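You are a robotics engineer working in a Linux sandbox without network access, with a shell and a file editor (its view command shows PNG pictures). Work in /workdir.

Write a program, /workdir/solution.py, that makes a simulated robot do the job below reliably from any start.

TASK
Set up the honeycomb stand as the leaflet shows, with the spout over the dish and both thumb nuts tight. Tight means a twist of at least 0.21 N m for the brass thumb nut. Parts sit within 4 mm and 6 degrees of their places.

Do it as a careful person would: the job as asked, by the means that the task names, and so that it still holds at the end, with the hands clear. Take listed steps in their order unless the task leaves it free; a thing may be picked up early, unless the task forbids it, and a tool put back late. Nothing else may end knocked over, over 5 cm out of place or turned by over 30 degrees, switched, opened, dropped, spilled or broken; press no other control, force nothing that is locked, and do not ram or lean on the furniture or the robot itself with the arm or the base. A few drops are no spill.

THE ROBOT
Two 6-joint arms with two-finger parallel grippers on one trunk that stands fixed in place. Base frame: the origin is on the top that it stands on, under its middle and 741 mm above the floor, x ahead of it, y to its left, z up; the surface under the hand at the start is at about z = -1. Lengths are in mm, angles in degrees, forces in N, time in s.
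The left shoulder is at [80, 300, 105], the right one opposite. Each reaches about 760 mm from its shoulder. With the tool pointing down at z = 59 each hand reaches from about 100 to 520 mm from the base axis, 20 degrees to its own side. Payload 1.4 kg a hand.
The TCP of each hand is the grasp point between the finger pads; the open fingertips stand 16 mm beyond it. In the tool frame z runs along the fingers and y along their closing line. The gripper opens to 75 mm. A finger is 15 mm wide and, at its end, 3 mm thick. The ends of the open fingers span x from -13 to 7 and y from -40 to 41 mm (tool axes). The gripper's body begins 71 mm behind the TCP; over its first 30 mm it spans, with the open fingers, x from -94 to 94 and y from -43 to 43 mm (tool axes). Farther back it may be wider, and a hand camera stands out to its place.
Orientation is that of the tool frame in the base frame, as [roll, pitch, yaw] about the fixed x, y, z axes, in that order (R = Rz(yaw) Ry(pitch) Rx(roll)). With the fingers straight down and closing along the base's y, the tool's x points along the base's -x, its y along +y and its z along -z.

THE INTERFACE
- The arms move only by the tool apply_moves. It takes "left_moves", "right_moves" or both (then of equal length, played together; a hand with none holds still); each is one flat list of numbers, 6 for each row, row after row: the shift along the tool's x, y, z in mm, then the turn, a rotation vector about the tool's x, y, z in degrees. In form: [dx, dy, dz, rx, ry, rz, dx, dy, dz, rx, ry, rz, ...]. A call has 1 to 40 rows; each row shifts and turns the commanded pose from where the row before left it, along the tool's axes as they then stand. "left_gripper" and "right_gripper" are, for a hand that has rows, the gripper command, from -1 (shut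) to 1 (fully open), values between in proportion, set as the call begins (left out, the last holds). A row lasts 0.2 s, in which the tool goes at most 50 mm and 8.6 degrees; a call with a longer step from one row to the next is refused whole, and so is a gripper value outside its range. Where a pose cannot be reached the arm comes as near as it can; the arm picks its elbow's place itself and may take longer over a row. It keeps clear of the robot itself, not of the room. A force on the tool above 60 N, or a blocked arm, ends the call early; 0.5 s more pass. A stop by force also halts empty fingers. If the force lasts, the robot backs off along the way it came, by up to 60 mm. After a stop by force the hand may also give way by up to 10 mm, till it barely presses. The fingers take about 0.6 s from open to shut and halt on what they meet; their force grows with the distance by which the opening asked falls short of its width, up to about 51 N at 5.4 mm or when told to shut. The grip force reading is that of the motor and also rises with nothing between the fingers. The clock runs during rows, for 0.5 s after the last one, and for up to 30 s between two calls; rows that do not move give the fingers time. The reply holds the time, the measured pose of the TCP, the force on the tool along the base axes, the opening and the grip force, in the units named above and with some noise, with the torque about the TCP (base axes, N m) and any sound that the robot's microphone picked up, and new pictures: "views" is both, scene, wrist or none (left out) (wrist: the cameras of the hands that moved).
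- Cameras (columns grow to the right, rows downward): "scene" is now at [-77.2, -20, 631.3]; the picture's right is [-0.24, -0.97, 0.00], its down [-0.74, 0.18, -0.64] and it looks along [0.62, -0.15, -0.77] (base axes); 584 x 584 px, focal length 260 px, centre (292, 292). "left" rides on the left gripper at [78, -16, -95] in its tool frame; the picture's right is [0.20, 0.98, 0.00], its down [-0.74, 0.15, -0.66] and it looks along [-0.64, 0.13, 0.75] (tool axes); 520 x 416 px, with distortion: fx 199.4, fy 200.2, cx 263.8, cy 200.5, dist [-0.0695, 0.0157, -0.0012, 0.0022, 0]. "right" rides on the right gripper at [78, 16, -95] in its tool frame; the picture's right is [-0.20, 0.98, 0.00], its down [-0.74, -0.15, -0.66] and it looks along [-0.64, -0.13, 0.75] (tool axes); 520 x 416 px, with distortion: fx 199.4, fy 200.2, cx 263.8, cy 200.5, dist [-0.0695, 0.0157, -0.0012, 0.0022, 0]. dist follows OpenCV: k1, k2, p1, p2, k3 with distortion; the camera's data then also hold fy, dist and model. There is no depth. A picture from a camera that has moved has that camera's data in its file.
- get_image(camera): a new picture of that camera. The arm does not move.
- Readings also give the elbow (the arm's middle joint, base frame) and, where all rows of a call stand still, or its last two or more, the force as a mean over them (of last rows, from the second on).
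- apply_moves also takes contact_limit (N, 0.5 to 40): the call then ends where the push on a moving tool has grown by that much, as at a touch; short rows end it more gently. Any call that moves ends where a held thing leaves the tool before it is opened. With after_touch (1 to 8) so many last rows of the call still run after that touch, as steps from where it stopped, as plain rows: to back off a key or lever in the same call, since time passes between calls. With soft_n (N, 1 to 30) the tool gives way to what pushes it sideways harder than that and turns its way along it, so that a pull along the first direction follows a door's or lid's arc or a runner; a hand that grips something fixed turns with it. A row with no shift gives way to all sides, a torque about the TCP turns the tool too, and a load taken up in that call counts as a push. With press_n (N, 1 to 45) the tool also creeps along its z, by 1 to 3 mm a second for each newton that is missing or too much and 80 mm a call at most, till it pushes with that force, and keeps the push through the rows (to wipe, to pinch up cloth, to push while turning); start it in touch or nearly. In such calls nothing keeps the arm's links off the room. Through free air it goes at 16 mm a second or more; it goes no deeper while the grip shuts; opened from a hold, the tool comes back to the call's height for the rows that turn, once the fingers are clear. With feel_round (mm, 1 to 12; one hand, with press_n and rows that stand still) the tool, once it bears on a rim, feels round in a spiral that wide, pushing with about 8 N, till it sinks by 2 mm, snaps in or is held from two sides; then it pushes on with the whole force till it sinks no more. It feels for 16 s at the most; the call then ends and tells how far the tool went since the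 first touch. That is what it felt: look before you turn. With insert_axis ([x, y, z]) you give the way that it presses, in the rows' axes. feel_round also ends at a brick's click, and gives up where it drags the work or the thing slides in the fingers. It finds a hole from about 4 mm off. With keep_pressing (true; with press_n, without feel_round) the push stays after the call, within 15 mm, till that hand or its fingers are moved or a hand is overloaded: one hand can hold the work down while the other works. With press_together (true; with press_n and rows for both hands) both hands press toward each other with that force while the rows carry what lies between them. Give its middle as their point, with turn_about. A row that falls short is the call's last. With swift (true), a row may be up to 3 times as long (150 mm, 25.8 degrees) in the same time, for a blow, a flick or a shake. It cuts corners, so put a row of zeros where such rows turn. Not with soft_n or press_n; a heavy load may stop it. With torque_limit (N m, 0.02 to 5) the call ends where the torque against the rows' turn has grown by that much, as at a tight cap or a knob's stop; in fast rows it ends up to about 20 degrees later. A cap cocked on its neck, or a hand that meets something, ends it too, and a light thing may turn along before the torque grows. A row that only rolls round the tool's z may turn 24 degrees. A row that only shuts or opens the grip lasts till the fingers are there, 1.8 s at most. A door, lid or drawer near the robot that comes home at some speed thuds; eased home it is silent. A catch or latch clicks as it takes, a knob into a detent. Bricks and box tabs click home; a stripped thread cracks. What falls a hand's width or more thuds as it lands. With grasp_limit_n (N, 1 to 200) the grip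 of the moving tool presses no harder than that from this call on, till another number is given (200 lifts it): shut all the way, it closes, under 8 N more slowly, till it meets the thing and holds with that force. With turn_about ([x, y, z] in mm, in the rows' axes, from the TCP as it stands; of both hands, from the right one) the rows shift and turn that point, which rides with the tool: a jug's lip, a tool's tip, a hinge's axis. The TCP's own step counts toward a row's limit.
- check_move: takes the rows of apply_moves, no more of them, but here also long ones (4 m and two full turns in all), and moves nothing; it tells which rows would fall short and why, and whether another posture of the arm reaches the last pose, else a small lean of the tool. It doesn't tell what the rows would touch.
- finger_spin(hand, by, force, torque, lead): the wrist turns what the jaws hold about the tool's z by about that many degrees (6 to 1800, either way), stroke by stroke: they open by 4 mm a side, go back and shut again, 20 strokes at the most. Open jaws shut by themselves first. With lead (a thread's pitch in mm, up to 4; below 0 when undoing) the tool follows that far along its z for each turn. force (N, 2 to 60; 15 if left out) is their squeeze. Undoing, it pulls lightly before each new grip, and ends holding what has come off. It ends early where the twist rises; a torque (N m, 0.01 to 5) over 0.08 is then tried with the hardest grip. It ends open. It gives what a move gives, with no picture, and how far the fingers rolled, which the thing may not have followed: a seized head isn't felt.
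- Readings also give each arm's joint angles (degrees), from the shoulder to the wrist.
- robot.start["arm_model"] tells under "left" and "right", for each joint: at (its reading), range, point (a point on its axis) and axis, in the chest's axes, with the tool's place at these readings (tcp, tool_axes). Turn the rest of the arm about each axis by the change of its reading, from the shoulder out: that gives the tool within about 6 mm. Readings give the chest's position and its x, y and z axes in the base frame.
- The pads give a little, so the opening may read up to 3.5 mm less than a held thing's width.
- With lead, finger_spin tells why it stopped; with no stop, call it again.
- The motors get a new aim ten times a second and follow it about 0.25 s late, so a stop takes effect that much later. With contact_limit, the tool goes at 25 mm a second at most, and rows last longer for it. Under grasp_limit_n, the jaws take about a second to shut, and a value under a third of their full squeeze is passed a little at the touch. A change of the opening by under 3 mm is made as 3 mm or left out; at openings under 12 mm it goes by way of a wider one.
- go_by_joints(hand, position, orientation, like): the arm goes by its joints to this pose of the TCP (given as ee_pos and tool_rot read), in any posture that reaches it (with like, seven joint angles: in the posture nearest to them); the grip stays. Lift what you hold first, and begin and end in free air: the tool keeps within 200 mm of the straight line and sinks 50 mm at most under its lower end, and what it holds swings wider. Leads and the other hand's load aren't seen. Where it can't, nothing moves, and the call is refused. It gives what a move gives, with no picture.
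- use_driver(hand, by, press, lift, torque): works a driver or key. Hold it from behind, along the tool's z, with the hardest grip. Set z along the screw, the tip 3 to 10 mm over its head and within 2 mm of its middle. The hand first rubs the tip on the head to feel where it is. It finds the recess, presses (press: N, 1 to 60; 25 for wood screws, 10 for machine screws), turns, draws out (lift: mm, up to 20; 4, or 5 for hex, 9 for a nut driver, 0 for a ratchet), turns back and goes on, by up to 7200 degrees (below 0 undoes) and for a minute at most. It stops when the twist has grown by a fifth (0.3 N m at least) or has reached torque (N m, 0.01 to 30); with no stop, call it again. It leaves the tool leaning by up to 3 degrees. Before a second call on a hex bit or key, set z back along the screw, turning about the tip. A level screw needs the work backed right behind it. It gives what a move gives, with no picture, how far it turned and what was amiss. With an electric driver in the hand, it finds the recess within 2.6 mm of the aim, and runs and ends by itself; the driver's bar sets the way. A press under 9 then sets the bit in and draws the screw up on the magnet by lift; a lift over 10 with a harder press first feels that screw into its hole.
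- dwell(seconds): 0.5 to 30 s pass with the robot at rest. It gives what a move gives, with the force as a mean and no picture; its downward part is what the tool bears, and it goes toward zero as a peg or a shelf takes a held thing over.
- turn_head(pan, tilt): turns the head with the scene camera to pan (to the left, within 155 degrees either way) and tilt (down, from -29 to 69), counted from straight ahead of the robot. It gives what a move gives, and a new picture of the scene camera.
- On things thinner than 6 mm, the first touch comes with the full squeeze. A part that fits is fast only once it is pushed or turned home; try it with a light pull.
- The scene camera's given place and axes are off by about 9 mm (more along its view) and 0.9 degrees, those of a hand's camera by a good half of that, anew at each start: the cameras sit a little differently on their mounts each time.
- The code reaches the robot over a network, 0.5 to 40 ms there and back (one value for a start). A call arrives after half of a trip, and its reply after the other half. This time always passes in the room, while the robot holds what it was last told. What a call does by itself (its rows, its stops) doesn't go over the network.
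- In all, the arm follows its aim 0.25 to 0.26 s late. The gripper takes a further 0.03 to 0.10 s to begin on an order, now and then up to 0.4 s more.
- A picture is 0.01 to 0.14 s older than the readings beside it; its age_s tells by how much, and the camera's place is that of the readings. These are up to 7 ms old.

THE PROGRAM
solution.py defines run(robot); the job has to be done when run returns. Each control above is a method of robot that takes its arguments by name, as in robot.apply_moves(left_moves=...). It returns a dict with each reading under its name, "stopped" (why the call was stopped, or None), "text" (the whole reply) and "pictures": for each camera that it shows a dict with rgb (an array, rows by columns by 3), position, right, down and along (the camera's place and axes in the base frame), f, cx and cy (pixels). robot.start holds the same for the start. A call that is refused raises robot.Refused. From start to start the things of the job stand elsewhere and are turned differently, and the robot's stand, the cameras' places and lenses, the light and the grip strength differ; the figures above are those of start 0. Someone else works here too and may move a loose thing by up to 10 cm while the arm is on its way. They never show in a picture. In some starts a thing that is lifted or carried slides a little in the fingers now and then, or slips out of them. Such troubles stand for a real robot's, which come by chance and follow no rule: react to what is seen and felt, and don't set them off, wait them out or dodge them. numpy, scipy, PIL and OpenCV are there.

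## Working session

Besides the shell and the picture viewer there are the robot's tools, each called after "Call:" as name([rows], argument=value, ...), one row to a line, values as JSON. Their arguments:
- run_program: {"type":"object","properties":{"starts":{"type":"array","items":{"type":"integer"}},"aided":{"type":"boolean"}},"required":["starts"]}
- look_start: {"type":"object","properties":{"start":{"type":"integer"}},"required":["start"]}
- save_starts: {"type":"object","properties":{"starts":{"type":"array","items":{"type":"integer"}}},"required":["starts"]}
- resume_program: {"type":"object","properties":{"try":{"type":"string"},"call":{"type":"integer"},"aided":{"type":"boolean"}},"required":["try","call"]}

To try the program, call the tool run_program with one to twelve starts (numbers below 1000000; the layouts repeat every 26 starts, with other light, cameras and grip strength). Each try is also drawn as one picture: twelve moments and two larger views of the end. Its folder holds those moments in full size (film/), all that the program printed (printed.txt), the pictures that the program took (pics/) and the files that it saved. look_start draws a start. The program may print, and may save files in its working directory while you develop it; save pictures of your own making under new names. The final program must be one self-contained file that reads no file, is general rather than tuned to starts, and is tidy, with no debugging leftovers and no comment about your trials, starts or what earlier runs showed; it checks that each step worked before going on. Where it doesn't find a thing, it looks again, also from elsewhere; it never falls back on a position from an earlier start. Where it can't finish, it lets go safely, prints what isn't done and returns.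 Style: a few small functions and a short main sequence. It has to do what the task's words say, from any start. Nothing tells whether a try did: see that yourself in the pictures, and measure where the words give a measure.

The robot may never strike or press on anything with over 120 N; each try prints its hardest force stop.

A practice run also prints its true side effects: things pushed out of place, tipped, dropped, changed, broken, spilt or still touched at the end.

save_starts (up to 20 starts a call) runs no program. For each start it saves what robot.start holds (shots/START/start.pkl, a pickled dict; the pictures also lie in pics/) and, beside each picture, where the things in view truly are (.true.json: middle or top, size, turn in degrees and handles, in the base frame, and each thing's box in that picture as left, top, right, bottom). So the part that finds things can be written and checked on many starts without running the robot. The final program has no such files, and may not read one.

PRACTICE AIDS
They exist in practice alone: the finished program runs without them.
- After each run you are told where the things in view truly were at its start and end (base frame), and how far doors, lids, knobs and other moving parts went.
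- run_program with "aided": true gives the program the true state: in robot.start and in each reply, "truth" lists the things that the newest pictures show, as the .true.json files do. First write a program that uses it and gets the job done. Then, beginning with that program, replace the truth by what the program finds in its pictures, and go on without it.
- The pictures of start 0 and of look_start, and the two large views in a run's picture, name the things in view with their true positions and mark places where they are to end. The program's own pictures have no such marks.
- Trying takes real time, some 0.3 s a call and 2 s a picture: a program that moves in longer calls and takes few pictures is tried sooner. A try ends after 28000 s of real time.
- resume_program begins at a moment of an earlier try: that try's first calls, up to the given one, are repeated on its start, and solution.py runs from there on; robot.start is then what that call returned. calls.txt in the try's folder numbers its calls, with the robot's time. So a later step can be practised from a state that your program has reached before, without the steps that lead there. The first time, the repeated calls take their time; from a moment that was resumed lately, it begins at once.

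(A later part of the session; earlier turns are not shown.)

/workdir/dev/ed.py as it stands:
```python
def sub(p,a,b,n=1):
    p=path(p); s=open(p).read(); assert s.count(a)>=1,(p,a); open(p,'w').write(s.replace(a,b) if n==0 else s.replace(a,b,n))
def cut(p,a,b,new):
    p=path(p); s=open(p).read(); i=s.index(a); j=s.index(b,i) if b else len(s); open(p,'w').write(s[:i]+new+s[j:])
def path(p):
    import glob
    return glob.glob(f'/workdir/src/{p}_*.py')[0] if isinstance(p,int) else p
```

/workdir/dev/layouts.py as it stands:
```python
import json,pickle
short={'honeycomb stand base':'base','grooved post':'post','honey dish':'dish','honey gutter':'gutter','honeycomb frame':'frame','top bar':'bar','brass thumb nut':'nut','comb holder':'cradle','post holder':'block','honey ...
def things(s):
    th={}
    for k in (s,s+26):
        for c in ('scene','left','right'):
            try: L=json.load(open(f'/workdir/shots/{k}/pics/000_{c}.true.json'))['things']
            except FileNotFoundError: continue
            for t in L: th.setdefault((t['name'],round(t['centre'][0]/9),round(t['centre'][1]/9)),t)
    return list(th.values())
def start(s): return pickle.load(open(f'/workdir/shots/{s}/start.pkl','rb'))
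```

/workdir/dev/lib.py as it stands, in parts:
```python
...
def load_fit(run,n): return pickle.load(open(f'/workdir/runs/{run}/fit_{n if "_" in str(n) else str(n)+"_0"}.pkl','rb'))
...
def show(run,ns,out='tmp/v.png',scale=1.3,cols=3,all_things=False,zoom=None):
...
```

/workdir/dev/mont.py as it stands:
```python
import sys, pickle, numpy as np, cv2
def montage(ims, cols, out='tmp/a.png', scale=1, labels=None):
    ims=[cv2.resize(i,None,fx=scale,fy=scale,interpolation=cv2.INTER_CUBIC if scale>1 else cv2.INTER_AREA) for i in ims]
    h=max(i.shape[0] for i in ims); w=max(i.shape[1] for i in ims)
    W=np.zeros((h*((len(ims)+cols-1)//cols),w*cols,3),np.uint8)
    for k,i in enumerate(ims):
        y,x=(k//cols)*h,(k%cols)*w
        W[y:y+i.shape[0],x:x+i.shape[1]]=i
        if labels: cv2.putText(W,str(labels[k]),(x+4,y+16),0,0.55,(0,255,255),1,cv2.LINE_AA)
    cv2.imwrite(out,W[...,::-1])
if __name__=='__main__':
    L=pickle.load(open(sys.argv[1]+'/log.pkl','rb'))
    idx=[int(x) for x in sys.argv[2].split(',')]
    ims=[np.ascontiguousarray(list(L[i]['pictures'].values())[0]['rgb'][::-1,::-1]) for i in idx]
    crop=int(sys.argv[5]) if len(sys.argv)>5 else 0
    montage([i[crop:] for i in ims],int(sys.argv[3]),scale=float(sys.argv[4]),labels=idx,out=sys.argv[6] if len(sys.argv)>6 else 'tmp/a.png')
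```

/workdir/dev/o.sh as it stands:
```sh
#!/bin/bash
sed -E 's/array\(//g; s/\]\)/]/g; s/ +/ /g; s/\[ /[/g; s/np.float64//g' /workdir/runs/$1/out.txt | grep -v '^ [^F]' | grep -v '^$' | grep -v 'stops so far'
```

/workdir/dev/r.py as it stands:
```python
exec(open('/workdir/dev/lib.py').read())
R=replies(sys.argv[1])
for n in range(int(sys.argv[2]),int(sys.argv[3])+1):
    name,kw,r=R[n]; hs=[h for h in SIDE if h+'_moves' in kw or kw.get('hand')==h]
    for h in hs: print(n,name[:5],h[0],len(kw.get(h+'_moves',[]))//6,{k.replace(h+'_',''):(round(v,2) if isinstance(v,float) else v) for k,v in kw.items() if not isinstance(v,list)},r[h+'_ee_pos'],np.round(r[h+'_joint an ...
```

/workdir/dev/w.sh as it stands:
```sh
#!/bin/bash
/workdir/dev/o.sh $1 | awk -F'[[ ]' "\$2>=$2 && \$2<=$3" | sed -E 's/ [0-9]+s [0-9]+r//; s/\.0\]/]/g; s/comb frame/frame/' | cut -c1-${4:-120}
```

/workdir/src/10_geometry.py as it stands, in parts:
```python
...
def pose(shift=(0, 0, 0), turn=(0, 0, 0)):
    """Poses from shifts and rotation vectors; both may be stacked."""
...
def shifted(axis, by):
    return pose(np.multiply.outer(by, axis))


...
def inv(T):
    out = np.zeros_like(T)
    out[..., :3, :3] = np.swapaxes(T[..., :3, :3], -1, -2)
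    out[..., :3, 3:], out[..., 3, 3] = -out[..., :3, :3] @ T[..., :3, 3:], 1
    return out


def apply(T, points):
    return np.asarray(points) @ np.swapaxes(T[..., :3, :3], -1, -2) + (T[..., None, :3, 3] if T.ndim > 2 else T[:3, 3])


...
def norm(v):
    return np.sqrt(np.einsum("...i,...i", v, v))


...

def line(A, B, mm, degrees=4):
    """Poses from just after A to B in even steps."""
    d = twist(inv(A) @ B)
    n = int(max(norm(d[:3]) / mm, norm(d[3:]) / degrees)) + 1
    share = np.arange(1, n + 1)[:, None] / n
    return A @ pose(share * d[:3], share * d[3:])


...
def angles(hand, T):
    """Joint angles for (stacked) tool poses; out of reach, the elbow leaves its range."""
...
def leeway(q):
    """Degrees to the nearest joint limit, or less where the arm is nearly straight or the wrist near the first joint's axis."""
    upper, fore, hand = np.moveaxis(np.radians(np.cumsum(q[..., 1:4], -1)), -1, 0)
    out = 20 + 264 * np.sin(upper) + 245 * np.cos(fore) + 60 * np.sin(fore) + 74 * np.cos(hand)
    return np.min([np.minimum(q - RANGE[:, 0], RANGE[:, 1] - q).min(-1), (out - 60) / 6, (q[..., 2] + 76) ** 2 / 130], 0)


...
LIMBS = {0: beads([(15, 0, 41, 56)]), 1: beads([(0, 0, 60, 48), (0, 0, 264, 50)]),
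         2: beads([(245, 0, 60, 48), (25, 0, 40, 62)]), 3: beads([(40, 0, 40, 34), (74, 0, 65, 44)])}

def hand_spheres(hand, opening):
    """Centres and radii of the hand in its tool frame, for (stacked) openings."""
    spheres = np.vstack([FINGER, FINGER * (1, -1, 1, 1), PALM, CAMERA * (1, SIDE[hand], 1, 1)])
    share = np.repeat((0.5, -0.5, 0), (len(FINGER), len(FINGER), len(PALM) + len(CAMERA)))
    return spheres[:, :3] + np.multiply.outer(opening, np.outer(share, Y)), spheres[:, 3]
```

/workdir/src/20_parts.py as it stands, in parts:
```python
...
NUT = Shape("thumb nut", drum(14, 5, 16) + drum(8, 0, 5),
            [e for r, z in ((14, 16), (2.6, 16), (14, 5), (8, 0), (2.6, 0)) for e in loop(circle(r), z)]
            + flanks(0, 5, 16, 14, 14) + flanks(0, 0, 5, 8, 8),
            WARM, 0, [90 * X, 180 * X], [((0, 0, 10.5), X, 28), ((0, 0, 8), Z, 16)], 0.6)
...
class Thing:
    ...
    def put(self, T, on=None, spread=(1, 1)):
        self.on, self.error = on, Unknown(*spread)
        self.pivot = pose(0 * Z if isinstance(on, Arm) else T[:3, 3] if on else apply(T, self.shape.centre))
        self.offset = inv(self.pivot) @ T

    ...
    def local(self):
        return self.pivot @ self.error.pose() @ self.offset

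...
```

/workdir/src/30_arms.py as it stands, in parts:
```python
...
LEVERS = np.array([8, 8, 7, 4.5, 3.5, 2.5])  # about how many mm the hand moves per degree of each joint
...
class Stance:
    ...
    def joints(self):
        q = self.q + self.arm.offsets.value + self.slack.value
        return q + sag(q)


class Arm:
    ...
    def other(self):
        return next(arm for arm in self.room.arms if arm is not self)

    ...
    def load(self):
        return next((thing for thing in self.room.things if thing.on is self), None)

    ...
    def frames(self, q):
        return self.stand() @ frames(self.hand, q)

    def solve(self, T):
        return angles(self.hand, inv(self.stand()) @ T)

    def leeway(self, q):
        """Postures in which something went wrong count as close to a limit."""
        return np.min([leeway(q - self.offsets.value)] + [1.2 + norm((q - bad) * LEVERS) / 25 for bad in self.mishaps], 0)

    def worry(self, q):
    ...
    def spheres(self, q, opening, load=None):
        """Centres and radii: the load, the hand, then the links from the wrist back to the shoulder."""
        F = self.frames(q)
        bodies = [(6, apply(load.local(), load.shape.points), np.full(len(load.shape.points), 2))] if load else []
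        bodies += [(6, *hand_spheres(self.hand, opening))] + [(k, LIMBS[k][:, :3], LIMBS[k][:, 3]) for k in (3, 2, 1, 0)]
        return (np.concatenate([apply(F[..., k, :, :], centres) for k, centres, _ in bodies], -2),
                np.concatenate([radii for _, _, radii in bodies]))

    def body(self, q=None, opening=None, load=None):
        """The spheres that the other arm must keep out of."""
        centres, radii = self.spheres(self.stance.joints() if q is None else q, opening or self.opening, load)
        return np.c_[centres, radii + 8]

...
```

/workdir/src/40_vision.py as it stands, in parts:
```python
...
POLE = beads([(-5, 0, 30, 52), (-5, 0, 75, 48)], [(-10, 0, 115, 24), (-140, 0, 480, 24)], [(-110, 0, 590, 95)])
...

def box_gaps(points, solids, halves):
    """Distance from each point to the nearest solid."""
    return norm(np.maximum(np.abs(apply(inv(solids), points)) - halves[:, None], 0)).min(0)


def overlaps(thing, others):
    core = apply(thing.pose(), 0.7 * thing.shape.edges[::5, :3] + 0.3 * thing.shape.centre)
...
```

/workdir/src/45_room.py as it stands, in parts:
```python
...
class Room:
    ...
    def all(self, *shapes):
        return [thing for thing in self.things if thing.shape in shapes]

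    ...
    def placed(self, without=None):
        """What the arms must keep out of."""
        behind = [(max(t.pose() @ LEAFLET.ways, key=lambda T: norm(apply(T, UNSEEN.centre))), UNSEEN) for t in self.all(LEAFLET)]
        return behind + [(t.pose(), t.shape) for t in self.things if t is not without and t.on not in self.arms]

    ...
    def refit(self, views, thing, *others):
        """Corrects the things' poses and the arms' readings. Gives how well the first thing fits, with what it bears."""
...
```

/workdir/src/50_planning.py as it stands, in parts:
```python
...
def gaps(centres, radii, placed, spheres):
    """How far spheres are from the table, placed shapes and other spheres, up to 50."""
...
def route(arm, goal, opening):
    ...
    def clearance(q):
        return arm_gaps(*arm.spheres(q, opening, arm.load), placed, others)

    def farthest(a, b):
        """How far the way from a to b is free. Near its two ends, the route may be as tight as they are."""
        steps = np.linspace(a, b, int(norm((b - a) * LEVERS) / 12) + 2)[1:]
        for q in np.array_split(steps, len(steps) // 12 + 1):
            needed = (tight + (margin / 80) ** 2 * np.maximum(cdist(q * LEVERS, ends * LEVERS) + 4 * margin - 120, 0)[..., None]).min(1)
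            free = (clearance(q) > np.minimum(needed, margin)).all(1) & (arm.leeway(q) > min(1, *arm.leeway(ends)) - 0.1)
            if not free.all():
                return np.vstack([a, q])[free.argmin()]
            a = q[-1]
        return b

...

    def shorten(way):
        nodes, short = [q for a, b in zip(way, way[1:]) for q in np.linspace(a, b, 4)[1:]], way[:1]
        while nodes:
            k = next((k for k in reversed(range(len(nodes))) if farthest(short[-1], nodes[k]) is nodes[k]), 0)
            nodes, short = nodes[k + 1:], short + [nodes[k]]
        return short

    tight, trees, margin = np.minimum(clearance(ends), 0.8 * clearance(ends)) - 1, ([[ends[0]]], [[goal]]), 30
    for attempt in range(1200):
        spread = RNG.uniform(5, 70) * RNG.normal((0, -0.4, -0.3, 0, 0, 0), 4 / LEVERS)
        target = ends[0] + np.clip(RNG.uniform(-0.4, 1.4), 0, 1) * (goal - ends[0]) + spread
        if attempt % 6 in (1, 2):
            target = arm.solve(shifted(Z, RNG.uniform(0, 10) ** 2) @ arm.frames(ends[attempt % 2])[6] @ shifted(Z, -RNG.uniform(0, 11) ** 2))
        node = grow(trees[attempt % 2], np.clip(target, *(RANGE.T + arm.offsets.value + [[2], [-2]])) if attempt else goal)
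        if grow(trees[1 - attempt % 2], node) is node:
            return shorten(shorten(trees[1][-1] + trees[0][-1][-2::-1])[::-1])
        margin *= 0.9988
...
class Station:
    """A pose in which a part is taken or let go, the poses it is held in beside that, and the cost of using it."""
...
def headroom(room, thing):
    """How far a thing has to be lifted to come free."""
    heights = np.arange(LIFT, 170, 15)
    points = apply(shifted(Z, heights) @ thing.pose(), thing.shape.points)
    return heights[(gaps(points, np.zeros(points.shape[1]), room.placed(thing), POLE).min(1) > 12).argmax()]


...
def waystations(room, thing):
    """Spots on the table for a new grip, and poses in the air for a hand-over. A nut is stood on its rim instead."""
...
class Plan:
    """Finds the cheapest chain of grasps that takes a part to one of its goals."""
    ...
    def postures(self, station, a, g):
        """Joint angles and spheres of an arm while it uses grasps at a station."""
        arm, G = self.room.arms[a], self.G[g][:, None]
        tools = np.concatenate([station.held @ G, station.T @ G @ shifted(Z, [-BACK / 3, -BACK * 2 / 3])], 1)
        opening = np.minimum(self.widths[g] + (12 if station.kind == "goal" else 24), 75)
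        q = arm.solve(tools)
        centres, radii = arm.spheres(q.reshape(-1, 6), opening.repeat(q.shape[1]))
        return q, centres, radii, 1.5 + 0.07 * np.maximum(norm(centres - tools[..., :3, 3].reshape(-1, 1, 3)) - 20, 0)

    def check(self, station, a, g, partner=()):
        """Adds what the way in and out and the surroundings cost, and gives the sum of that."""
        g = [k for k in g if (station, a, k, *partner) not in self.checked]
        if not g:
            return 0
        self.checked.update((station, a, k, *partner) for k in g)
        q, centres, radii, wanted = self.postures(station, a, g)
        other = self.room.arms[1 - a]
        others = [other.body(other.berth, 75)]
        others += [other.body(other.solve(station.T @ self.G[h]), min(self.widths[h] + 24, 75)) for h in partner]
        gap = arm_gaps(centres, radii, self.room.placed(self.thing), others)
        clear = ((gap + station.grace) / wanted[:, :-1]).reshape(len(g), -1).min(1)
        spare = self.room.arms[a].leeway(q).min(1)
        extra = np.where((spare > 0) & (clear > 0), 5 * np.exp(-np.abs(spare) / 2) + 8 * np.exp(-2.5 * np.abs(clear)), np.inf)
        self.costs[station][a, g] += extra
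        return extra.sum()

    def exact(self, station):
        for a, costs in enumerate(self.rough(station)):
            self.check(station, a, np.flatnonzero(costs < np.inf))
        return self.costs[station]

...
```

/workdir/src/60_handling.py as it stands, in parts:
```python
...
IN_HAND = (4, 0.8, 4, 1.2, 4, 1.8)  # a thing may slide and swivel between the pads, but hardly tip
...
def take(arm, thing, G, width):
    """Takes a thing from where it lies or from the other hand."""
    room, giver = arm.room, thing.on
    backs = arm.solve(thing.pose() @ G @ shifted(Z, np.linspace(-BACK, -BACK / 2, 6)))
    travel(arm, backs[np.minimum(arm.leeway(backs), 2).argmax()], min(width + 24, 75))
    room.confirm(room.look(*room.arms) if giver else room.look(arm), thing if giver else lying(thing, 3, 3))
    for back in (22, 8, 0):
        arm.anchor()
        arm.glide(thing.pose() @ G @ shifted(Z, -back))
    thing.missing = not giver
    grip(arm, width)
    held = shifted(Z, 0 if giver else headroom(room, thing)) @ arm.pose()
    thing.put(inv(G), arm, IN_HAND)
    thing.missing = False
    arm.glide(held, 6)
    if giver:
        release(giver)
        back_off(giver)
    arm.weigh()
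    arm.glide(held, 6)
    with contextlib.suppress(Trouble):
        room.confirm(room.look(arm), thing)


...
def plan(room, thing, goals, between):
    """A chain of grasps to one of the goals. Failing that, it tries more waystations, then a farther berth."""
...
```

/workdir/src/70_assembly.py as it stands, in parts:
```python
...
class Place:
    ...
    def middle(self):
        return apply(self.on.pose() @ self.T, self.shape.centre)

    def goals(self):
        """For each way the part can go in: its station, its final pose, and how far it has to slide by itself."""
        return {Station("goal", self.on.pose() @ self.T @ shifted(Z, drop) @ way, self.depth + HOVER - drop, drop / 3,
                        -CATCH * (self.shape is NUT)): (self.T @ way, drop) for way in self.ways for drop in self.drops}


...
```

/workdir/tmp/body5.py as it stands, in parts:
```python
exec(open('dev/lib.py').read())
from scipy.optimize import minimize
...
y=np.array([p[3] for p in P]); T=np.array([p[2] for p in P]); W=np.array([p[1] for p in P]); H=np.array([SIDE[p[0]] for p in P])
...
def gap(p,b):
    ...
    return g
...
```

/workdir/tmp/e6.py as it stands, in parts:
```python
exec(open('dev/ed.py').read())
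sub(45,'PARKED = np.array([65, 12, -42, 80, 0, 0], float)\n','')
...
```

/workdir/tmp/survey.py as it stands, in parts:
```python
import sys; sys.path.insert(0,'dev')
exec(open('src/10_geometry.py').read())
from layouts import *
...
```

```bash
cd /workdir && cat > tmp/body6.py <<'E'
__name__='x'
exec(open('tmp/body5.py').read())
b=[59,19,88,20,15,27,7,0]
g=gap(p,b).min(1)
q=angles('left',T); F=frames('left',q)
def own(link):
    L=LIMBS[link]; cs=apply(F[:,link],L[:,:3])
    return np.min([ (norm(p-cs[:,j,None])-r-L[j,3]) for j in range(len(L))],0)
o0,o1=own(0),own(1)
pole=(cdist(p.reshape(-1,3),POLE[:,:3])-POLE[:,3]).min(1).reshape(p.shape[:2])-r
pc=lambda v,L:np.percentile(v,L).round()
k=T[:,1,3]>135
print('own ok box',pc(g[k&(y>0)],[.2,1,5]),'o0',pc(o0.min(1)[k&(y>0)],[.2,1,5]),'o1',pc(o1.min(1)[k&(y>0)],[.2,1,5]))
u=k&(y<0)&(g>6); print('unexplained',u.sum(),'of',(k&(y<0)).sum(),'o0',pc(o0.min(1)[u],[10,50,90,98]),'o1',pc(o1.min(1)[u],[10,50,90,98]),'both',pc(np.minimum(o0,o1).min(1)[u],[10,50,75,90,98]))
for nm,s in (('finger',slice(0,nf)),('palm',slice(nf,-nc)),('cam',slice(-nc,None))):
    print(nm,'ok o0',pc(o0[:,s].min(1)[k&(y>0)],[0,.2,1]),'o1',pc(o1[:,s].min(1)[k&(y>0)],[0,.2,1]))
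m=np.minimum(o0,o1); j=m.argmin(1)
for nm,s in (('finger',j<nf),('palm',(j>=nf)&(j<len(r)-nc)),('cam',j>=len(r)-nc)):
    for ln,l in (('o0',o0.min(1)<o1.min(1)),('o1',o0.min(1)>=o1.min(1))):
        if (u&s&l).any(): print(nm,ln,(u&s&l).sum(),pc(m.min(1)[u&s&l],[10,50,75,90,98]))
k=abs(T[:,1,3])<135
u=k&(y<0)&(g>6)&(m.min(1)>5); print('pole',u.sum(),pc(pole.min(1)[u],[10,50,75,90,98]),'ok',pc(pole.min(1)[k&(y>0)],[.2,1,5]))
k=T[:,1,3]<-135; u=k&(y<0)&(g>6); print('other',u.sum(),pc(pole.min(1)[u],[10,50,90]),pc(g[u],[10,50,90])); print(np.c_[T[u,:3,3],q[u],g[u]][::6].round())
E
python3 tmp/body6.py
```

```text
own ok box [-20. -13.  -5.] o0 [-14. -12.  -8.] o1 [-20. -17. -12.]
unexplained 2124 of 4143 o0 [-16.  -7.  10.  27.] o1 [-20.  13.  38.  50.] both [-20. -11.  -7.  -4.   1.]
finger ok o0 [-11.  -7.  -6.] o1 [ 8. 12. 18.]
palm ok o0 [-11.  -9.  -7.] o1 [ 7. 13. 20.]
cam ok o0 [-16. -14. -12.] o1 [-23. -20. -17.]
finger o0 574 [-13.  -8.  -5.  -2.   2.]
palm o0 196 [-13.  -8.  -4.  -2.   2.]
cam o0 725 [-19. -13.  -9.  -6.  -0.]
cam o1 629 [-24. -17. -12.  -7.  -0.]
pole 1620 [-18. -10.  -3.   3.  26.] ok [-19. -16. -12.]
other 66 [-15.  13. 108.] [ 7. 29. 56.]
[[  43. -190.   85.  -77.   37.  -13.   41.  -40.  -36.    6.]
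 [ 115. -241.   84.  -99.   56.  -45.   69.   37.   96.   12.]
 [ 124. -225.   95. -100.   53.  -35.   64.   48.   94.   10.]
 [  51. -201.   87.  -81.   43.  -30.   57.  -23.  -37.    6.]
 [ 110. -162.  119. -105.   48.  -24.   73.   60.   70.   19.]
 [ 115. -140.   86. -104.   40.   -5.   63.   56.   95.   28.]
 [  69. -142.  135.  -93.    3.   24.   11.   16.  -18.   75.]
 [  41. -188.  153. -102.   11.   17.   18.   42. -106.   57.]
 [  91. -192.  102. -105.   49.  -30.   74.   49.   99.   20.]
 [   1. -266.   68.  -96.   46.  -31.   42.  -10.   40.    8.]
 [ 101. -168.   83. -104.   49.  -26.   64.   53.   45.   15.]]
```

```bash
cd /workdir && cat > tmp/body7.py <<'E'
__name__='x'
exec(open('tmp/body5.py').read())
k=abs(T[:,1,3])>135; T,p,y=T[k],np.float32(p[k]),y[k]
q=angles('left',T); F=frames('left',q); r=np.float32(np.minimum(r,13))
def own(link):
    L=LIMBS[link]; cs=apply(F[:,link],L[:,:3])
    return np.min([ (norm(p-cs[:,j,None])-r-L[j,3]) for j in range(len(L))],0).min(1)
o0,o1=own(0),own(1); ax,ay=abs(p[...,0]-60),abs(abs(p[...,1])-300)
def G(b):
    b=np.float32(b); d=np.sqrt(np.maximum(ax-b[0],0)**2+np.maximum(ay-b[1],0)**2+np.maximum(abs(p[...,2]-b[2])-b[3],0)**2)
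    return np.min([(d-r-b[4]).min(1),o0+b[5],o1+b[6]],0)
f=lambda b:(np.log1p(np.logaddexp(0,-y*G(b)/2))*np.where(y>0,1,3)).mean()
o=minimize(f,[19,88,30,5,27,5,7],method='Powell',options=dict(maxfev=500))
for b in (o.x,o.x.round()):
    g=G(b); print(b,f(b),'ok',np.percentile(g[y>0],[.5,2,10,25]),'fail',np.percentile(g[y<0],[50,80,90,95,98]))
E
python3 tmp/body7.py
```

```text
[16.   84.66 41.39 -3.25 29.81  0.28  3.25] 0.5032248245600333 ok [-9.72 -7.96 -4.73 -1.67] fail [-6.79 -2.52 -0.09  2.47  7.87]
[16. 85. 41. -3. 30.  0.  3.] 0.5039008486147278 ok [-9.98 -8.24 -5.01 -1.97] fail [-7.1  -2.81 -0.4   2.18  7.52]
```

```bash
cd /workdir && cp -r src bak/src_06 && cat > tmp/e.py <<'E'
exec(open('dev/ed.py').read())
sub(40,'''def box_gaps(points, solids, halves):
    """Distance from each point to the nearest solid."""
    return norm(np.maximum(np.abs(apply(inv(solids), points)) - halves[:, None], 0)).min(0)


''','')
sub(10,'''def line(A, B''','''def box_gaps(points, solids, halves):
    """Distance from each point to the nearest solid."""
    return norm(np.maximum(np.abs(apply(inv(solids), points)) - halves[:, None], 0)).min(0)


def line(A, B''')
sub(10,'''def hand_spheres(''','''FEET = pose([(60, 300, 40), (60, -300, 40)]), np.full((2, 3), (16, 85, 0))


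def hand_spheres(''')
s=open('src/10_geometry.py').read().replace('44)])}\n\n\nFEET','44)])}\nFEET').rstrip()+'''


def guard(hand, q, opening):
    """How far the hand is from where the robot stops it, short of the arms' feet and of its own upper arm."""
    F, (centres, radii) = frames(hand, q), hand_spheres(hand, opening)
    centres = apply(F[..., 6, :, :], centres)
    gap = box_gaps(centres.reshape(-1, 3), *FEET).reshape(centres.shape[:-1]) - 30
    for k in (0, 1):
        for sphere in LIMBS[k]:
            gap = np.minimum(gap, norm(centres - apply(F[..., k, :, :], [sphere[:3]])) - sphere[3])
    return (gap - np.minimum(radii, 13)).min(-1)
'''
open('src/10_geometry.py','w').write(s+'\n\n')
sub(30,'''    def leeway(self, q):
        """Postures in which something went wrong count as close to a limit."""
        return np.min([leeway(q - self.offsets.value)] + [1.2 + norm((q - bad) * LEVERS) / 25 for bad in self.mishaps], 0)
''','''    def leeway(self, q, opening=None):
        """Postures in which something went wrong count as close to a limit. Given an opening, the robot's guard is one too."""
        read = q - self.offsets.value
        limits = [leeway(read)] + [1.2 + norm((q - bad) * LEVERS) / 25 for bad in self.mishaps]
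        return np.min(limits if opening is None else limits + [1 + guard(self.hand, read, opening) / 3], 0)
''')
sub(50,'''(arm.leeway(q) > min(1, *arm.leeway(ends)) - 0.1)''','''(arm.leeway(q, opening) > spare)''')
sub(50,'''    tight, trees, margin = np.minimum(clearance(ends), 0.8 * clearance(ends)) - 1, ([[ends[0]]], [[goal]]), 30
''','''    tight, spare = np.minimum(clearance(ends), 0.8 * clearance(ends)) - 1, min(2, *arm.leeway(ends, opening)) - 0.1
    trees, margin = ([[ends[0]]], [[goal]]), 30
''')
sub(50,'''"""Joint angles and spheres of an arm while it uses grasps at a station."""''','''"""An arm's leeway, its spheres and the gaps they should keep, while it uses grasps at a station."""''')
sub(50,'''        return q, centres, radii, 1.5 + 0.07 * np.maximum(norm(centres - tools[..., :3, 3].reshape(-1, 1, 3)) - 20, 0)
''','''        wanted = 1.5 + 0.07 * np.maximum(norm(centres - tools[..., :3, 3].reshape(-1, 1, 3)) - 20, 0)
        return arm.leeway(q, opening[:, None]).min(1), centres, radii, wanted
''')
sub(50,'''        q, centres, radii, wanted = self.postures''','''        spare, centres, radii, wanted = self.postures''')
sub(50,'''        spare = self.room.arms[a].leeway(q).min(1)
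''','')
sub(60,'''    room, giver = arm.room, thing.on
''','''    room, giver, opening = arm.room, thing.on, min(width + 24, 75)
''')
sub(60,'''np.minimum(arm.leeway(backs), 2).argmax()], min(width + 24, 75))''','''np.minimum(arm.leeway(backs, opening), 2).argmax()], opening)''')
E
python3 tmp/e.py; tail -5 bak/src_06/10_geometry.py | cat -A | tail -4; cat dev/mk.sh; cat tmp/plan.py; cat > tmp/p151.py <<'E'
exec(open('dev/lib.py').read())
for run,n in (('030_start151',309),):
    d=pickle.load(open(f'runs/{run}/ck_{n}.pkl','rb')); room,left=d['room'],d['left']
    print([a.offsets.value for a in room.arms])
    for nut in room.all(NUT):
        P=Plan(room,nut,[],[]); t=time.time()
        c=np.array([P.exact(Station('start',nut.pose()@way,headroom(room,nut))) for way in NUT.ways])
        print(nut.middle(),'best',c.min((0,2)),'count',(c<np.inf).sum((0,2)),(c<8).sum((0,2)),round(time.time()-t))
        try:
            ch=plan(room,nut,list(left[0].goals()),waystations(room,nut))
            for s,a,G,w in ch: q=a.solve(s.T@G); print('  ',s.kind,a.hand,q.round(),guard(a.hand,a.solve(s.T@G@shifted(Z,[0,-15,-30,-45]))-a.offsets.value,52).round(),round(time.time()-t))
        except NoWay as e: print(e)
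E
python3 tmp/p151.py
```

```text
    """Centres and radii of the hand in its tool frame, for (stacked) openings."""$
    spheres = np.vstack([FINGER, FINGER * (1, -1, 1, 1), PALM, CAMERA * (1, SIDE[hand], 1, 1)])$
    share = np.repeat((0.5, -0.5, 0), (len(FINGER), len(FINGER), len(PALM) + len(CAMERA)))$
    return spheres[:, :3] + np.multiply.outer(opening, np.outer(share, Y)), spheres[:, 3]$
#!/bin/bash
# dev/mk.sh exp.py : src + harness + experiment -> solution.py
cd /workdir; python3 - "$@" <<'P'
import glob,sys
files=sorted(glob.glob('src/[0-9]*.py'))+(['dev/harness.py']+sys.argv[1:] if sys.argv[1:] else [])
open('solution.py','w').write('\n\n'.join(open(f).read().strip()+'\n' for f in files))
P
python3 -m py_compile solution.py && wc -l solution.py
exec(open('dev/lib.py').read())
def lean(T): return np.degrees(np.arccos(-T[2,2]))*(1 if T[2,0]<0 else -1)
def mkroom(s):
    room=Room(types.SimpleNamespace(start=layouts.start(s))); room.things+=true_things(layouts.things(s)); return room
if __name__=='__main__':
  for s in map(int,sys.argv[1:]):
    room=mkroom(s); out=[]
    for place in leaflet(room):
        sh=place.shape; free=[t for t in room.all(sh) if t not in room.stand()]
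        if not free: continue
        t=min(free,key=lambda t:norm(t.middle()-place.middle())); t0=time.time(); goals=place.goals()
        P=Plan(room,t,list(goals),waystations(room,t))
        try:
            ch=P.chain(); g=ch[-1][0]; d=goals[g][1]
            out.append(f"{sh.name[-4:]} "+''.join(({'air':'^','table':'_','start':''}[st.kind])+a.hand[0].upper() for st,a,G,w in ch[:-1])+f" c{P.total:.0f}"+(f" x{ch[-1][2][0,3]:.0f}" if sh in(FRAME,) else '')+(f" DROP{d}" if d else ''))
        except Trouble:
            try: plan(room,t,list(goals),waystations(room,t)); out.append('far')
            except Trouble: out.append(f"{sh.name[-4:]} FAIL")
            room.parking=PARKED
        t.put(place.T,place.on)
        if sh is NUT:
            try: a,l,f,e=longest_stroke(room,t); out[-1]+=f' {a.hand[0]}{f-e:.0f}'
            except Trouble: out[-1]+=' NOSTROKE'
    print(s,' | '.join(out),flush=True)
[array([-0.  ,  0.58,  0.29, -0.72,  1.24, -1.49]), array([-0.  ,  0.38,  0.42,  0.63, -0.59,  0.81])]
[ 135.33 -205.92    8.03] best [4.51 0.81] count [ 6 92] [ 4 90] 0
   start right [33. -5. 52. 58.  8. 28.] [29. 29. 30. 33.] 3
   table right [ 75.  43. -14.  56. -44.  83.] [28. 19. 13. 11.] 3
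   goal right [ 37.   9.  -8.  47.  12. -12.] [196. 189. 183. 177.] 3
[ 144.9  -287.12    8.02] best [ inf 1.87] count [ 0 30] [ 0 28] 0
   start right [-20.  11.  50.  64.  10.  15.] [14. 16. 21. 23.] 3
   table right [ 74.  34.   2.  46. -43.  78.] [59. 54. 50. 49.] 3
   goal right [ 37.   9.  -8.  47.  12. -12.] [196. 189. 183. 177.] 3
```

```bash
cd /workdir && (python3 tmp/plan.py $(seq 0 2 25) > tmp/pa.txt & python3 tmp/plan.py $(seq 1 2 25) > tmp/pb.txt; wait); sort -n tmp/pa.txt tmp/pb.txt | cut -c1-190
```

```text
0 dish R c0 | post R c0 | post R c0 | tter R^L c9 | rame L_R c10 x20 |  bar R c3 |  nut R c3 r125 |  nut L c1 l125
1 dish R c0 | post R c4 | post L c1 | tter R c6 | rame L c18 x-40 DROP20 |  bar R^L c7 |  nut R c2 r125 |  nut R c1 r122
2 dish R c1 | post L c1 | far | tter R^L c17 | rame L c2 x20 |  bar L c3 |  nut L c1 l118 |  nut R c1 r125
3 dish R c0 | post R^L^R c11 | post R c0 | tter R c3 | rame R^L c23 x-40 DROP20 |  bar R c4 |  nut R c1 l125 |  nut R c1 r112
4 dish L c0 | post L^R c7 | post L c0 | tter R^L c11 | rame L c2 x0 |  bar L c3 |  nut L c1 l122 |  nut R c8 r122
5 dish R c0 | post L c1 | post L c2 | tter R c3 | rame R c5 x0 |  bar R c3 |  nut R c4 l120
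6 dish L c0 | post L^R c10 | post L c0 | tter R_L c12 | rame L^R c22 x-60 DROP10 |  bar L^R c7 |  nut L c1 l125 |  nut L c2 l122
7 dish R c0 | post R c0 | post L^R c9 | tter R c3 | rame L_R c11 x-20 |  bar R c3 |  nut L c2 l125 |  nut R c1 r125
8 dish R c0 | post L c0 | post L c0 | tter R c3 | rame L_R c10 x-20 |  bar R c3 |  nut L c1 r125 |  nut R c2 l120
9 dish L c0 | post R c0 | post L c0 | tter R^L c10 | rame L_R c30 x-20 |  bar R^L c7 |  nut R c1 r125 |  nut L c1 l125
10 dish R c0 | post R^L c10 | post L^R c10 | tter R_R c10 | rame L_L c18 x-9 |  bar R^L c6 |  nut R c1 r125 |  nut L c1 l122
11 dish R c0 | post L c0 | post L^R c6 | tter R c10 | rame L_R c14 x20 |  bar R c3 |  nut L c2 r125 |  nut R c2 l125
12 post L^R^L c11 | post R c0 | tter R c5 | rame L c2 x-20 |  bar R c3 |  nut R c1 r110 |  nut R c1 l125
13 dish R c0 | post R^L c7 | post L c0 | tter R_L^R c19 | rame L_R c11 x-20 |  bar R c3 |  nut L c2 l85 |  nut R c1 l125
14 dish L c0 | post L^R^L c13 | post L^R^L c11 | tter R_L c9 | rame L c2 x20 |  bar L c3 |  nut L c1 r125 |  nut L c2 l118
15 dish R c0 | post L c1 | post L^R^L c11 | tter R c3 | rame L_R c11 x0 |  bar R c3 |  nut R c2 l110 |  nut R c1 l125
16 dish L c0 | post L c0 | post L^R^L c11 | tter R_L c10 | rame L^R c28 x-60 DROP20 |  bar L c6 |  nut L c1 l125 |  nut L c1 r120
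17 dish R c0 | post L c0 | post L c2 | tter R_R^L c18 | rame L c6 x0 |  bar R c5 |  nut R c1 r112 |  nut R c1 r125
18 dish L c0 | post L c0 | post L c0 | tter R_L c10 | rame L c2 x0 |  bar R_L c9 |  nut L c1 l120 |  nut R c2 r125
19 dish L c0 | post L c1 | post L c0 | tter R c9 | rame L c8 x0 |  bar R c3 |  nut L c1 l105 |  nut L c1 r125
20 dish R c0 | post L c0 | post R c1 | tter R c5 | rame L^R c14 x-20 DROP10 |  bar L^R c8 |  nut L c1 l125 |  nut R c1 r125
21 dish R c0 | post R^L c10 | post L c2 | tter R c3 | rame R c9 x29 |  bar R c3 |  nut R_R c7 r112 |  nut R_L c9 l125
22 dish R c0 | post L c0 | post L^R^L c12 | tter R c5 | rame L_R c12 x-20 |  bar R c4 |  nut L c6 l125 |  nut R c1 r125
23 dish R c0 | post R c0 | post L c1 | tter R_L^R c18 | rame L_R c14 x20 |  bar R c3 |  nut R c2 l120 |  nut L c2 l125
24 dish L c0 | post L c1 | post L c0 | tter L_L c10 | rame FAIL |  bar R c7 |  nut L c8 l90 |  nut R c2 l125
25 dish L c0 | post L c6 | post L c2 | tter R_L c9 | rame L c3 x20 |  bar R^L c7 |  nut R c1 r125 |  nut L c1 l122
```

```bash
cd /workdir && dev/w.sh 030_start139 85 330 130 | grep -v "conf base" | head -90
```

```text
[85] insp 2 1.1 [0.7 0.8 1.1 0.8 -0.1 0.4] [-0.1 -40.3 44]y-58t0
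[85] checkpoint post
[90] conf post 2 [1] [-1.1 1.4 -0] 1.8
[90] top 2 [1.2 69]
[90] top 2 [0.1 62]
[93] conf post 1 [1.3] [1.2 -2.1 0] 2.0
[100] conf post 1 [1.1] [2.8 0.4 -4.6] 1.6
[100] took right 45.4 [6.2 -0.7 148.1]
[110] conf post 4 [0.9] [1.8 0.0 2.3] 0.3
[116] settled [-23.3 -13.9 52.7] [93.8 15.5 132]y-178t6
[116] notin [-23.3 -13.9 52.7] [93.8 15.5 132]y-178t6 
[118] conf post 2 [1] [1.2 -0.0 1.4] 0.5
[124] settled [-24.4 -14.1 51.9] [92.7 16.4 132]y-178t6
[124] notin [-24.4 -14.1 51.9] [92.7 16.4 132]y-178t6 
[126] conf post 2 [1] [0.1 0.0 0] 0.1
[132] settled [-24.5 -13.9 51.8] [92.7 16.4 131]y-178t6
[132] notin [-24.5 -13.9 51.8] [92.7 16.4 131]y-178t6 
[143] conf post 4 [0.9] [-0.2 -0.0 -0.2] 0.2
[149] settled [-25.1 -11.0 52.8] [92.3 19.4 132]y-177t6
[149] notin [-25.1 -11.0 52.8] [92.3 19.4 132]y-177t6 
[151] conf post 2 [0.9] [1.0 0.1 0.8] 1.0
[157] settled [-25.8 -12.6 51.2] [91.3 19.3 131]y-176t6
[157] notin [-25.8 -12.6 51.2] [91.3 19.3 131]y-176t6 
[159] conf post 2 [1] [-0.4 0.1 -0.7] 0.3
[165] settled [-24.1 -10.9 52.1] [92.3 19.4 131]y-176t6
[165] notin [-24.1 -10.9 52.1] [92.3 19.4 131]y-176t6 
[175] conf post 4 [0.9] [0.6 0.2 0.5] 1.7
[181] settled [-25.6 -9.1 51] [91.2 20.3 132]y-178t6
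[181] notin [-25.6 -9.1 51] [91.2 20.3 132]y-178t6 
[183] conf post 2 [0.9] [-7.2 -0.0 -9] 0.9
[189] settled [-30.6 -10.5 63.2] [88.5 17.9 132]y-177t5
[189] notin [-30.6 -10.5 63.2] [88.5 17.9 132]y-177t5 
[191] conf post 2 [1] [-1.6 0.2 -4] 1.9
[197] settled [-28.3 -8.2 64.3] [90.2 20.1 132]y-178t5
[197] notin [-28.3 -8.2 64.3] [90.2 20.1 132]y-178t5 
[198] PRINT post: it does not go in
[199] checkpoint post
[209] conf post 4 [0.9] [3.1 0.2 2.5] 3.0
[215] settled [-26.3 -7.9 60.5] [92.1 21.4 131]y-179t6
[215] notin [-26.3 -7.9 60.5] [92.1 21.4 131]y-179t6 
[217] conf post 2 [1] [3.0 0.1 2.7] 0.6
[223] settled [-25.7 -8.0 58.5] [92.2 20.4 132]y-178t6
[223] notin [-25.7 -8.0 58.5] [92.2 20.4 132]y-178t6 
[225] conf post 2 [1] [0.8 0.0 0.5] 0.1
[231] settled [-25.3 -6.5 57.4] [91.1 21.3 132]y-178t6
[231] notin [-25.3 -6.5 57.4] [91.1 21.3 132]y-178t6 
[241] conf post 4 [0.9] [0.2 0.1 -0.4] 0.5
[247] settled [-25.9 -5.5 57] [91.0 22.3 132]y-178t6
[247] notin [-25.9 -5.5 57] [91.0 22.3 132]y-178t6 
[249] conf post 2 [1] [1.0 0.2 0.8] 0.3
[255] settled [-27.5 -7.1 56.6] [90.0 22.1 132]y-179t6
[255] notin [-27.5 -7.1 56.6] [90.0 22.1 132]y-179t6 
[257] conf post 2 [1] [-0.8 -0.0 -0.9] 0.3
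[263] settled [-26.8 -5.9 57.7] [91.0 22.3 132]y-178t7
[263] notin [-26.8 -5.9 57.7] [91.0 22.3 132]y-178t7 
[273] conf post 4 [0.9] [1.6 0.1 1.5] 0.5
[279] settled [-27.9 -4.9 55.9] [89.7 24.1 132]y-178t6
[279] notin [-27.9 -4.9 55.9] [89.7 24.1 132]y-178t6 
[281] conf post 2 [1] [2.6 0.0 2.7] 0.5
[281] PRINT post: it slid in the fingers
[294] conf post 2 [1.3] [3.9 3.0 0] 0.9
[294] put down
[296] checkpoint post
[301] conf post 2 [1.3] [-0.7 -0.3 0] 0.6
[301] top 2 [1.2 63]
[301] top 2 [0.1 60]
[305] conf post 1 [1.1] [1.3 -0.7 0] 0.9
[312] conf post 1 [1.1] [-0.0 0.3 1.3] 0.5
[312] took left 21.3 [-0.6 13.8 130.9]
[320] conf post 4 [1] [0.8 1.2 -0.2] 3.3
[326] settled [-0.1 -0.2 24.9] [111.3 28.8 139]y178t0
[329] wiggle True [0.3 -1.0 6.9] [109.2 29.5 121]y179t0
```

```bash
cd /workdir && python3 dev/r.py 030_start139 100 118 | cut -c1-230; cat > tmp/a1.py <<'E'
exec(open('dev/lib.py').read())
room,views,things,tr,res=load_fit('030_start139','118_1')
a=things[0].on
print(a.hand,'goal',a.goal,'aim',a.aim,'read',a.read,'trim',a.trim,'off',a.offsets.value, 'w',a.load.weight)
for q in (a.goal,a.stance.joints()):
    c,r=a.spheres(q[None],a.opening)
    for T,s in room.placed():
        g=gaps(c,r,[(T,s)],np.array([[0,0,5000,1.]]))[0,:-1]
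        if g.min()<25: print(s.name,g.min().round(),g.argmin(),len(r),c[0,g.argmin()].round())
    print('other',gaps(c,r,[],a.other.body()).min(),'pole',gaps(c,r,[],POLE)[0,:-1].min())
show('030_start139',['110_1','118_1'],scale=1,cols=3,all_things=True)
E
python3 tmp/a1.py
```

```text
100 apply r 1 {'views': 'wrist'} [201.4, 71.3, 176.6] [73, 4, 0, 95, 45, 103, 15] F [-0.6, -0.6, -0.5] w 45.4 57.7  
101 apply r 19 {} [377.4, -60.7, 201.2] [28, 14, 0, 75, 68, 56, -46] F [-3.4, -0.1, 3.8] w 45.4 57.3  
102 apply r 1 {'views': 'wrist'} [377.3, -60.7, 201.2] [28, 14, 0, 75, 68, 56, -46] F [-3.1, 0.9, 5.3] w 45.4 58.0  
103 apply l 22 {} [386.0, 154.1, 263.8] [42, -10, 0, 99, 46, 140, 47] F [0.1, 0.7, -0.1] w 70.5 0.1  
104 apply l 21 {} [245.5, -84.7, 277.3] [80, -11, 0, 125, -15, 148, 70] F [0.4, 0.3, -0.1] w 70.5 0.0  
105 apply l 1 {'views': 'wrist'} [245.6, -84.7, 277.2] [80, -11, 0, 125, -15, 148, 70] F [0.1, 0.4, 0.5] w 70.5 0.1  
106 apply l 38 {} [291.3, 123.0, 618.6] [29, -22, 0, 111, -66, 68, -31] F [0.2, -1.0, 0.4] w 70.5 0.0  
107 apply l 37 {} [462.8, 89.7, 104.5] [26, 27, 0, 76, 62, 73, -87] F [-0.9, 0.6, -0.2] w 70.5 0.1  
108 apply l 1 {'views': 'wrist'} [463.5, 90.5, 104.9] [26, 27, 0, 76, 62, 72, -87] F [2.3, -1.3, 0.7] w 70.5 0.1  
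109 apply l 35 {} [253.6, -5.5, 85.8] [79, 6, 0, 123, 19, 134, -30] F [0.4, -0.6, 0.7] w 70.5 0.0  
110 apply l 1 {'views': 'wrist'} [253.6, -5.5, 85.7] [79, 6, 0, 123, 19, 134, -30] F [-0.2, 0.9, 0.3] w 70.5 0.0  
111 apply r 9 {} [379.3, -63.3, 200.5] [27, 14, 0, 76, 67, 56, -46] F [-4.5, -0.6, 12.5] w 45.4 57.7  
112 apply r 5 {} [378.3, -64.0, 199.8] [27, 13, 0, 77, 66, 56, -46] F [-5.3, -1.5, 19.2] w 45.4 57.1  
113 apply r 1 {} [378.5, -64.3, 199.8] [27, 13, 0, 77, 66, 56, -46] F [-4.8, -2.3, 17.9] w 45.4 58.0  
114 apply r 1 {} [378.8, -64.2, 200.1] [26, 13, 0, 77, 66, 55, -46] F [-3.7, -1.3, 19.8] w 45.4 57.5  
115 apply r 1 {} [378.9, -64.7, 200.0] [26, 13, 0, 77, 66, 55, -46] F [-5.5, -0.9, 17.5] w 45.4 57.5  
116 apply r 1 {} [378.5, -65.0, 199.7] [26, 13, 0, 77, 66, 55, -46] F [-4.7, -1.3, 17.8] w 45.4 57.9  
117 apply r 2 {} [380.6, -63.9, 200.6] [26, 14, 0, 75, 67, 55, -46] F [-5.1, 0.2, 14.5] w 45.4 57.7  
118 apply l 1 {'views': 'wrist'} [253.6, -5.5, 85.7] [79, 6, 0, 123, 19, 134, -30] F [0.2, 0.2, 0.3] w 70.5 0.0  
118 apply r 1 {'views': 'wrist'} [380.6, -63.9, 200.6] [26, 14, 0, 76, 67, 55, -46] F [-4.8, -1.0, 14.7] w 45.4 57.6  
right goal [ 26.8   16.71 -14.65  64.77  32.25 -49.56] aim [ 25.93  18.71 -12.16  65.6   27.91 -49.99] read [ 26.4   14.22 -14.59  67.04  34.88 -46.4 ] trim [-0.87  2.5   2.5  -1.85 -2.5  -2.5 ] off [-0.   -0.12 -0.49 -3.1   2.27 -2.06] w 0.78
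other 50.0 pole 50.0
other 50.0 pole 50.0
```

View /workdir/tmp/v.png

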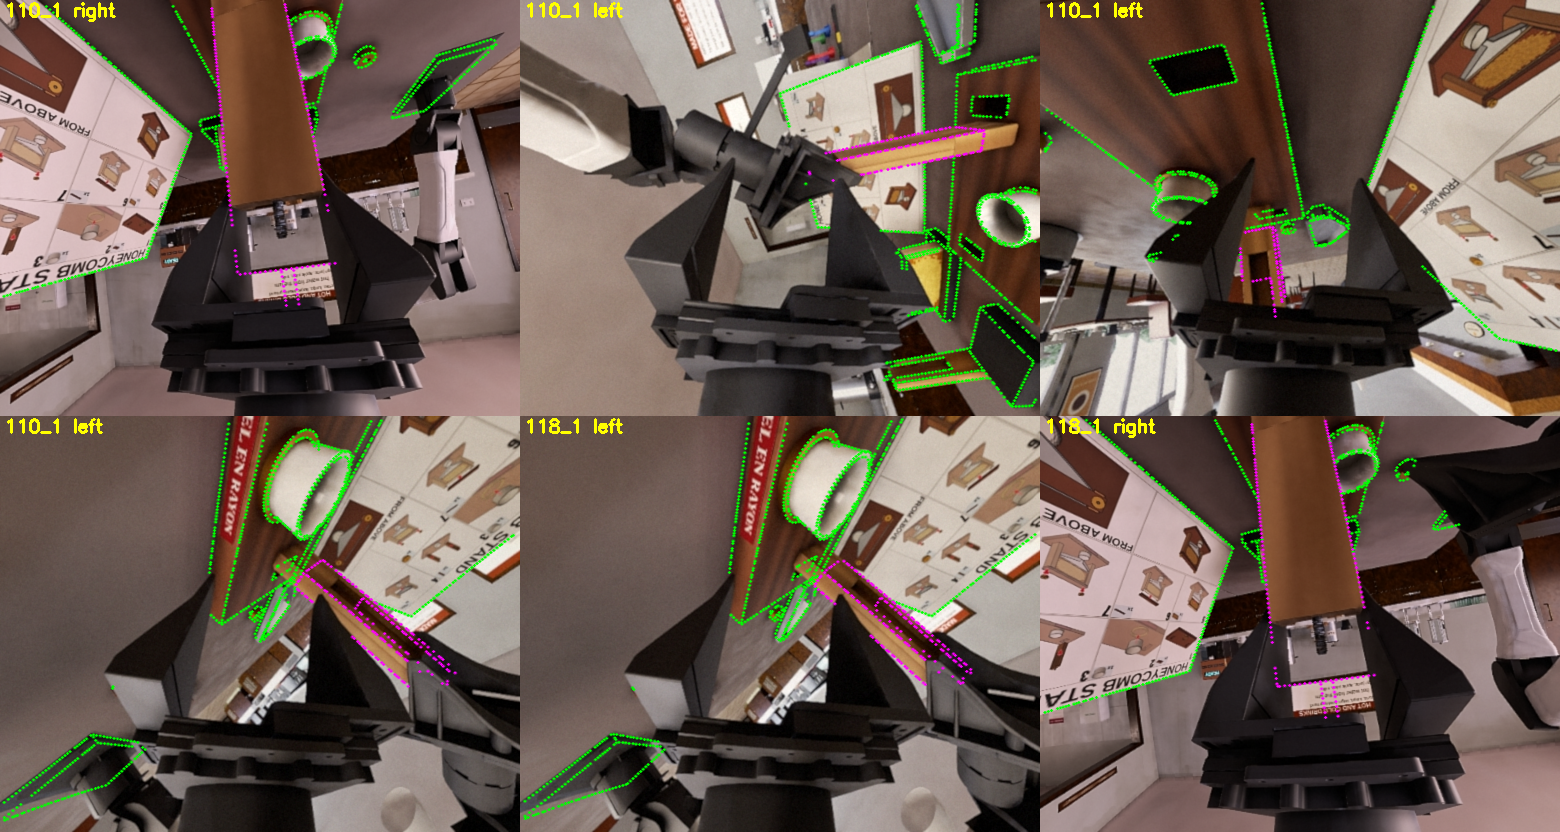

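```bash
cd /workdir && sed -n 118,160p src/20_parts.py; cat > tmp/a1.py <<'E'
exec(open('dev/lib.py').read())
for n in ('100_0','110_1','118_1','143_1'):
  for f in (1,2,3):
    room,views,things,tr,res=load_fit('030_start139',n)
    t=things[0]; m=t.middle(); t.put(t.local(),t.on,np.array(IN_HAND)*(f,1,f,1,1,1))
    q=room.refit(views,*things); print(n,f,round(res,2),round(q,2),t.middle()-m)
E
python3 tmp/a1.py
```

```text
class Unknown:
    """Six numbers that pictures can correct, and how far off they may be."""

    def __init__(self, *spread):
        self.value, self.mean, self.spread = np.zeros(6), np.zeros(6), np.repeat(spread, 6 // len(spread)).astype(float)

    def pose(self):
        return pose(self.value[:3], self.value[3:])


class Thing:
    """A part that lies in the room, or rides on an arm's tool or on another part."""

    def __init__(self, shape, T=NOWHERE):
        self.shape, self.weight, self.missing = shape, shape.weight, False
        self.put(T)

    def put(self, T, on=None, spread=(1, 1)):
        self.on, self.error = on, Unknown(*spread)
        self.pivot = pose(0 * Z if isinstance(on, Arm) else T[:3, 3] if on else apply(T, self.shape.centre))
        self.offset = inv(self.pivot) @ T

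    def doubt(self, *spread):
        self.put(self.local(), self.on, spread)
        return self

    def local(self):
        return self.pivot @ self.error.pose() @ self.offset

    def pose(self):
        return self.on.pose() @ self.local() if self.on else self.local()

    def middle(self):
        return apply(self.pose(), self.shape.centre)

    def chain(self, view):
        """Its pose when the view was taken, and how each unknown moves it."""
        under, moves = self.on.chain(view) if self.on else (np.eye(4), {})
        return under @ self.local(), {**moves, self.error: screws(under @ self.pivot @ self.error.pose())}
100_0 1 0 1.08 [-0.03 -0.02 -0.02]
100_0 2 0 1.2 [-0.46 -0.33  9.74]
100_0 3 0 1.23 [-0.69 -0.51 15.36]
110_1 1 0 0.94 [ 0.04 -0.06 -0.2 ]
110_1 2 0 0.93 [ 0.02 -0.09 -0.16]
110_1 3 0 1.08 [  0.23   2.94 -33.43]
118_1 1 0 0.96 [-0.08 -0.03 -0.02]
118_1 2 0 0.96 [-0.05  0.   -0.03]
118_1 3 0 1.09 [  0.1    3.12 -31.69]
143_1 1 0 0.94 [-0.03  0.05 -0.08]
143_1 2 0 1.03 [  0.68   3.17 -31.89]
143_1 3 0 1.03 [  0.68   3.21 -31.88]
```

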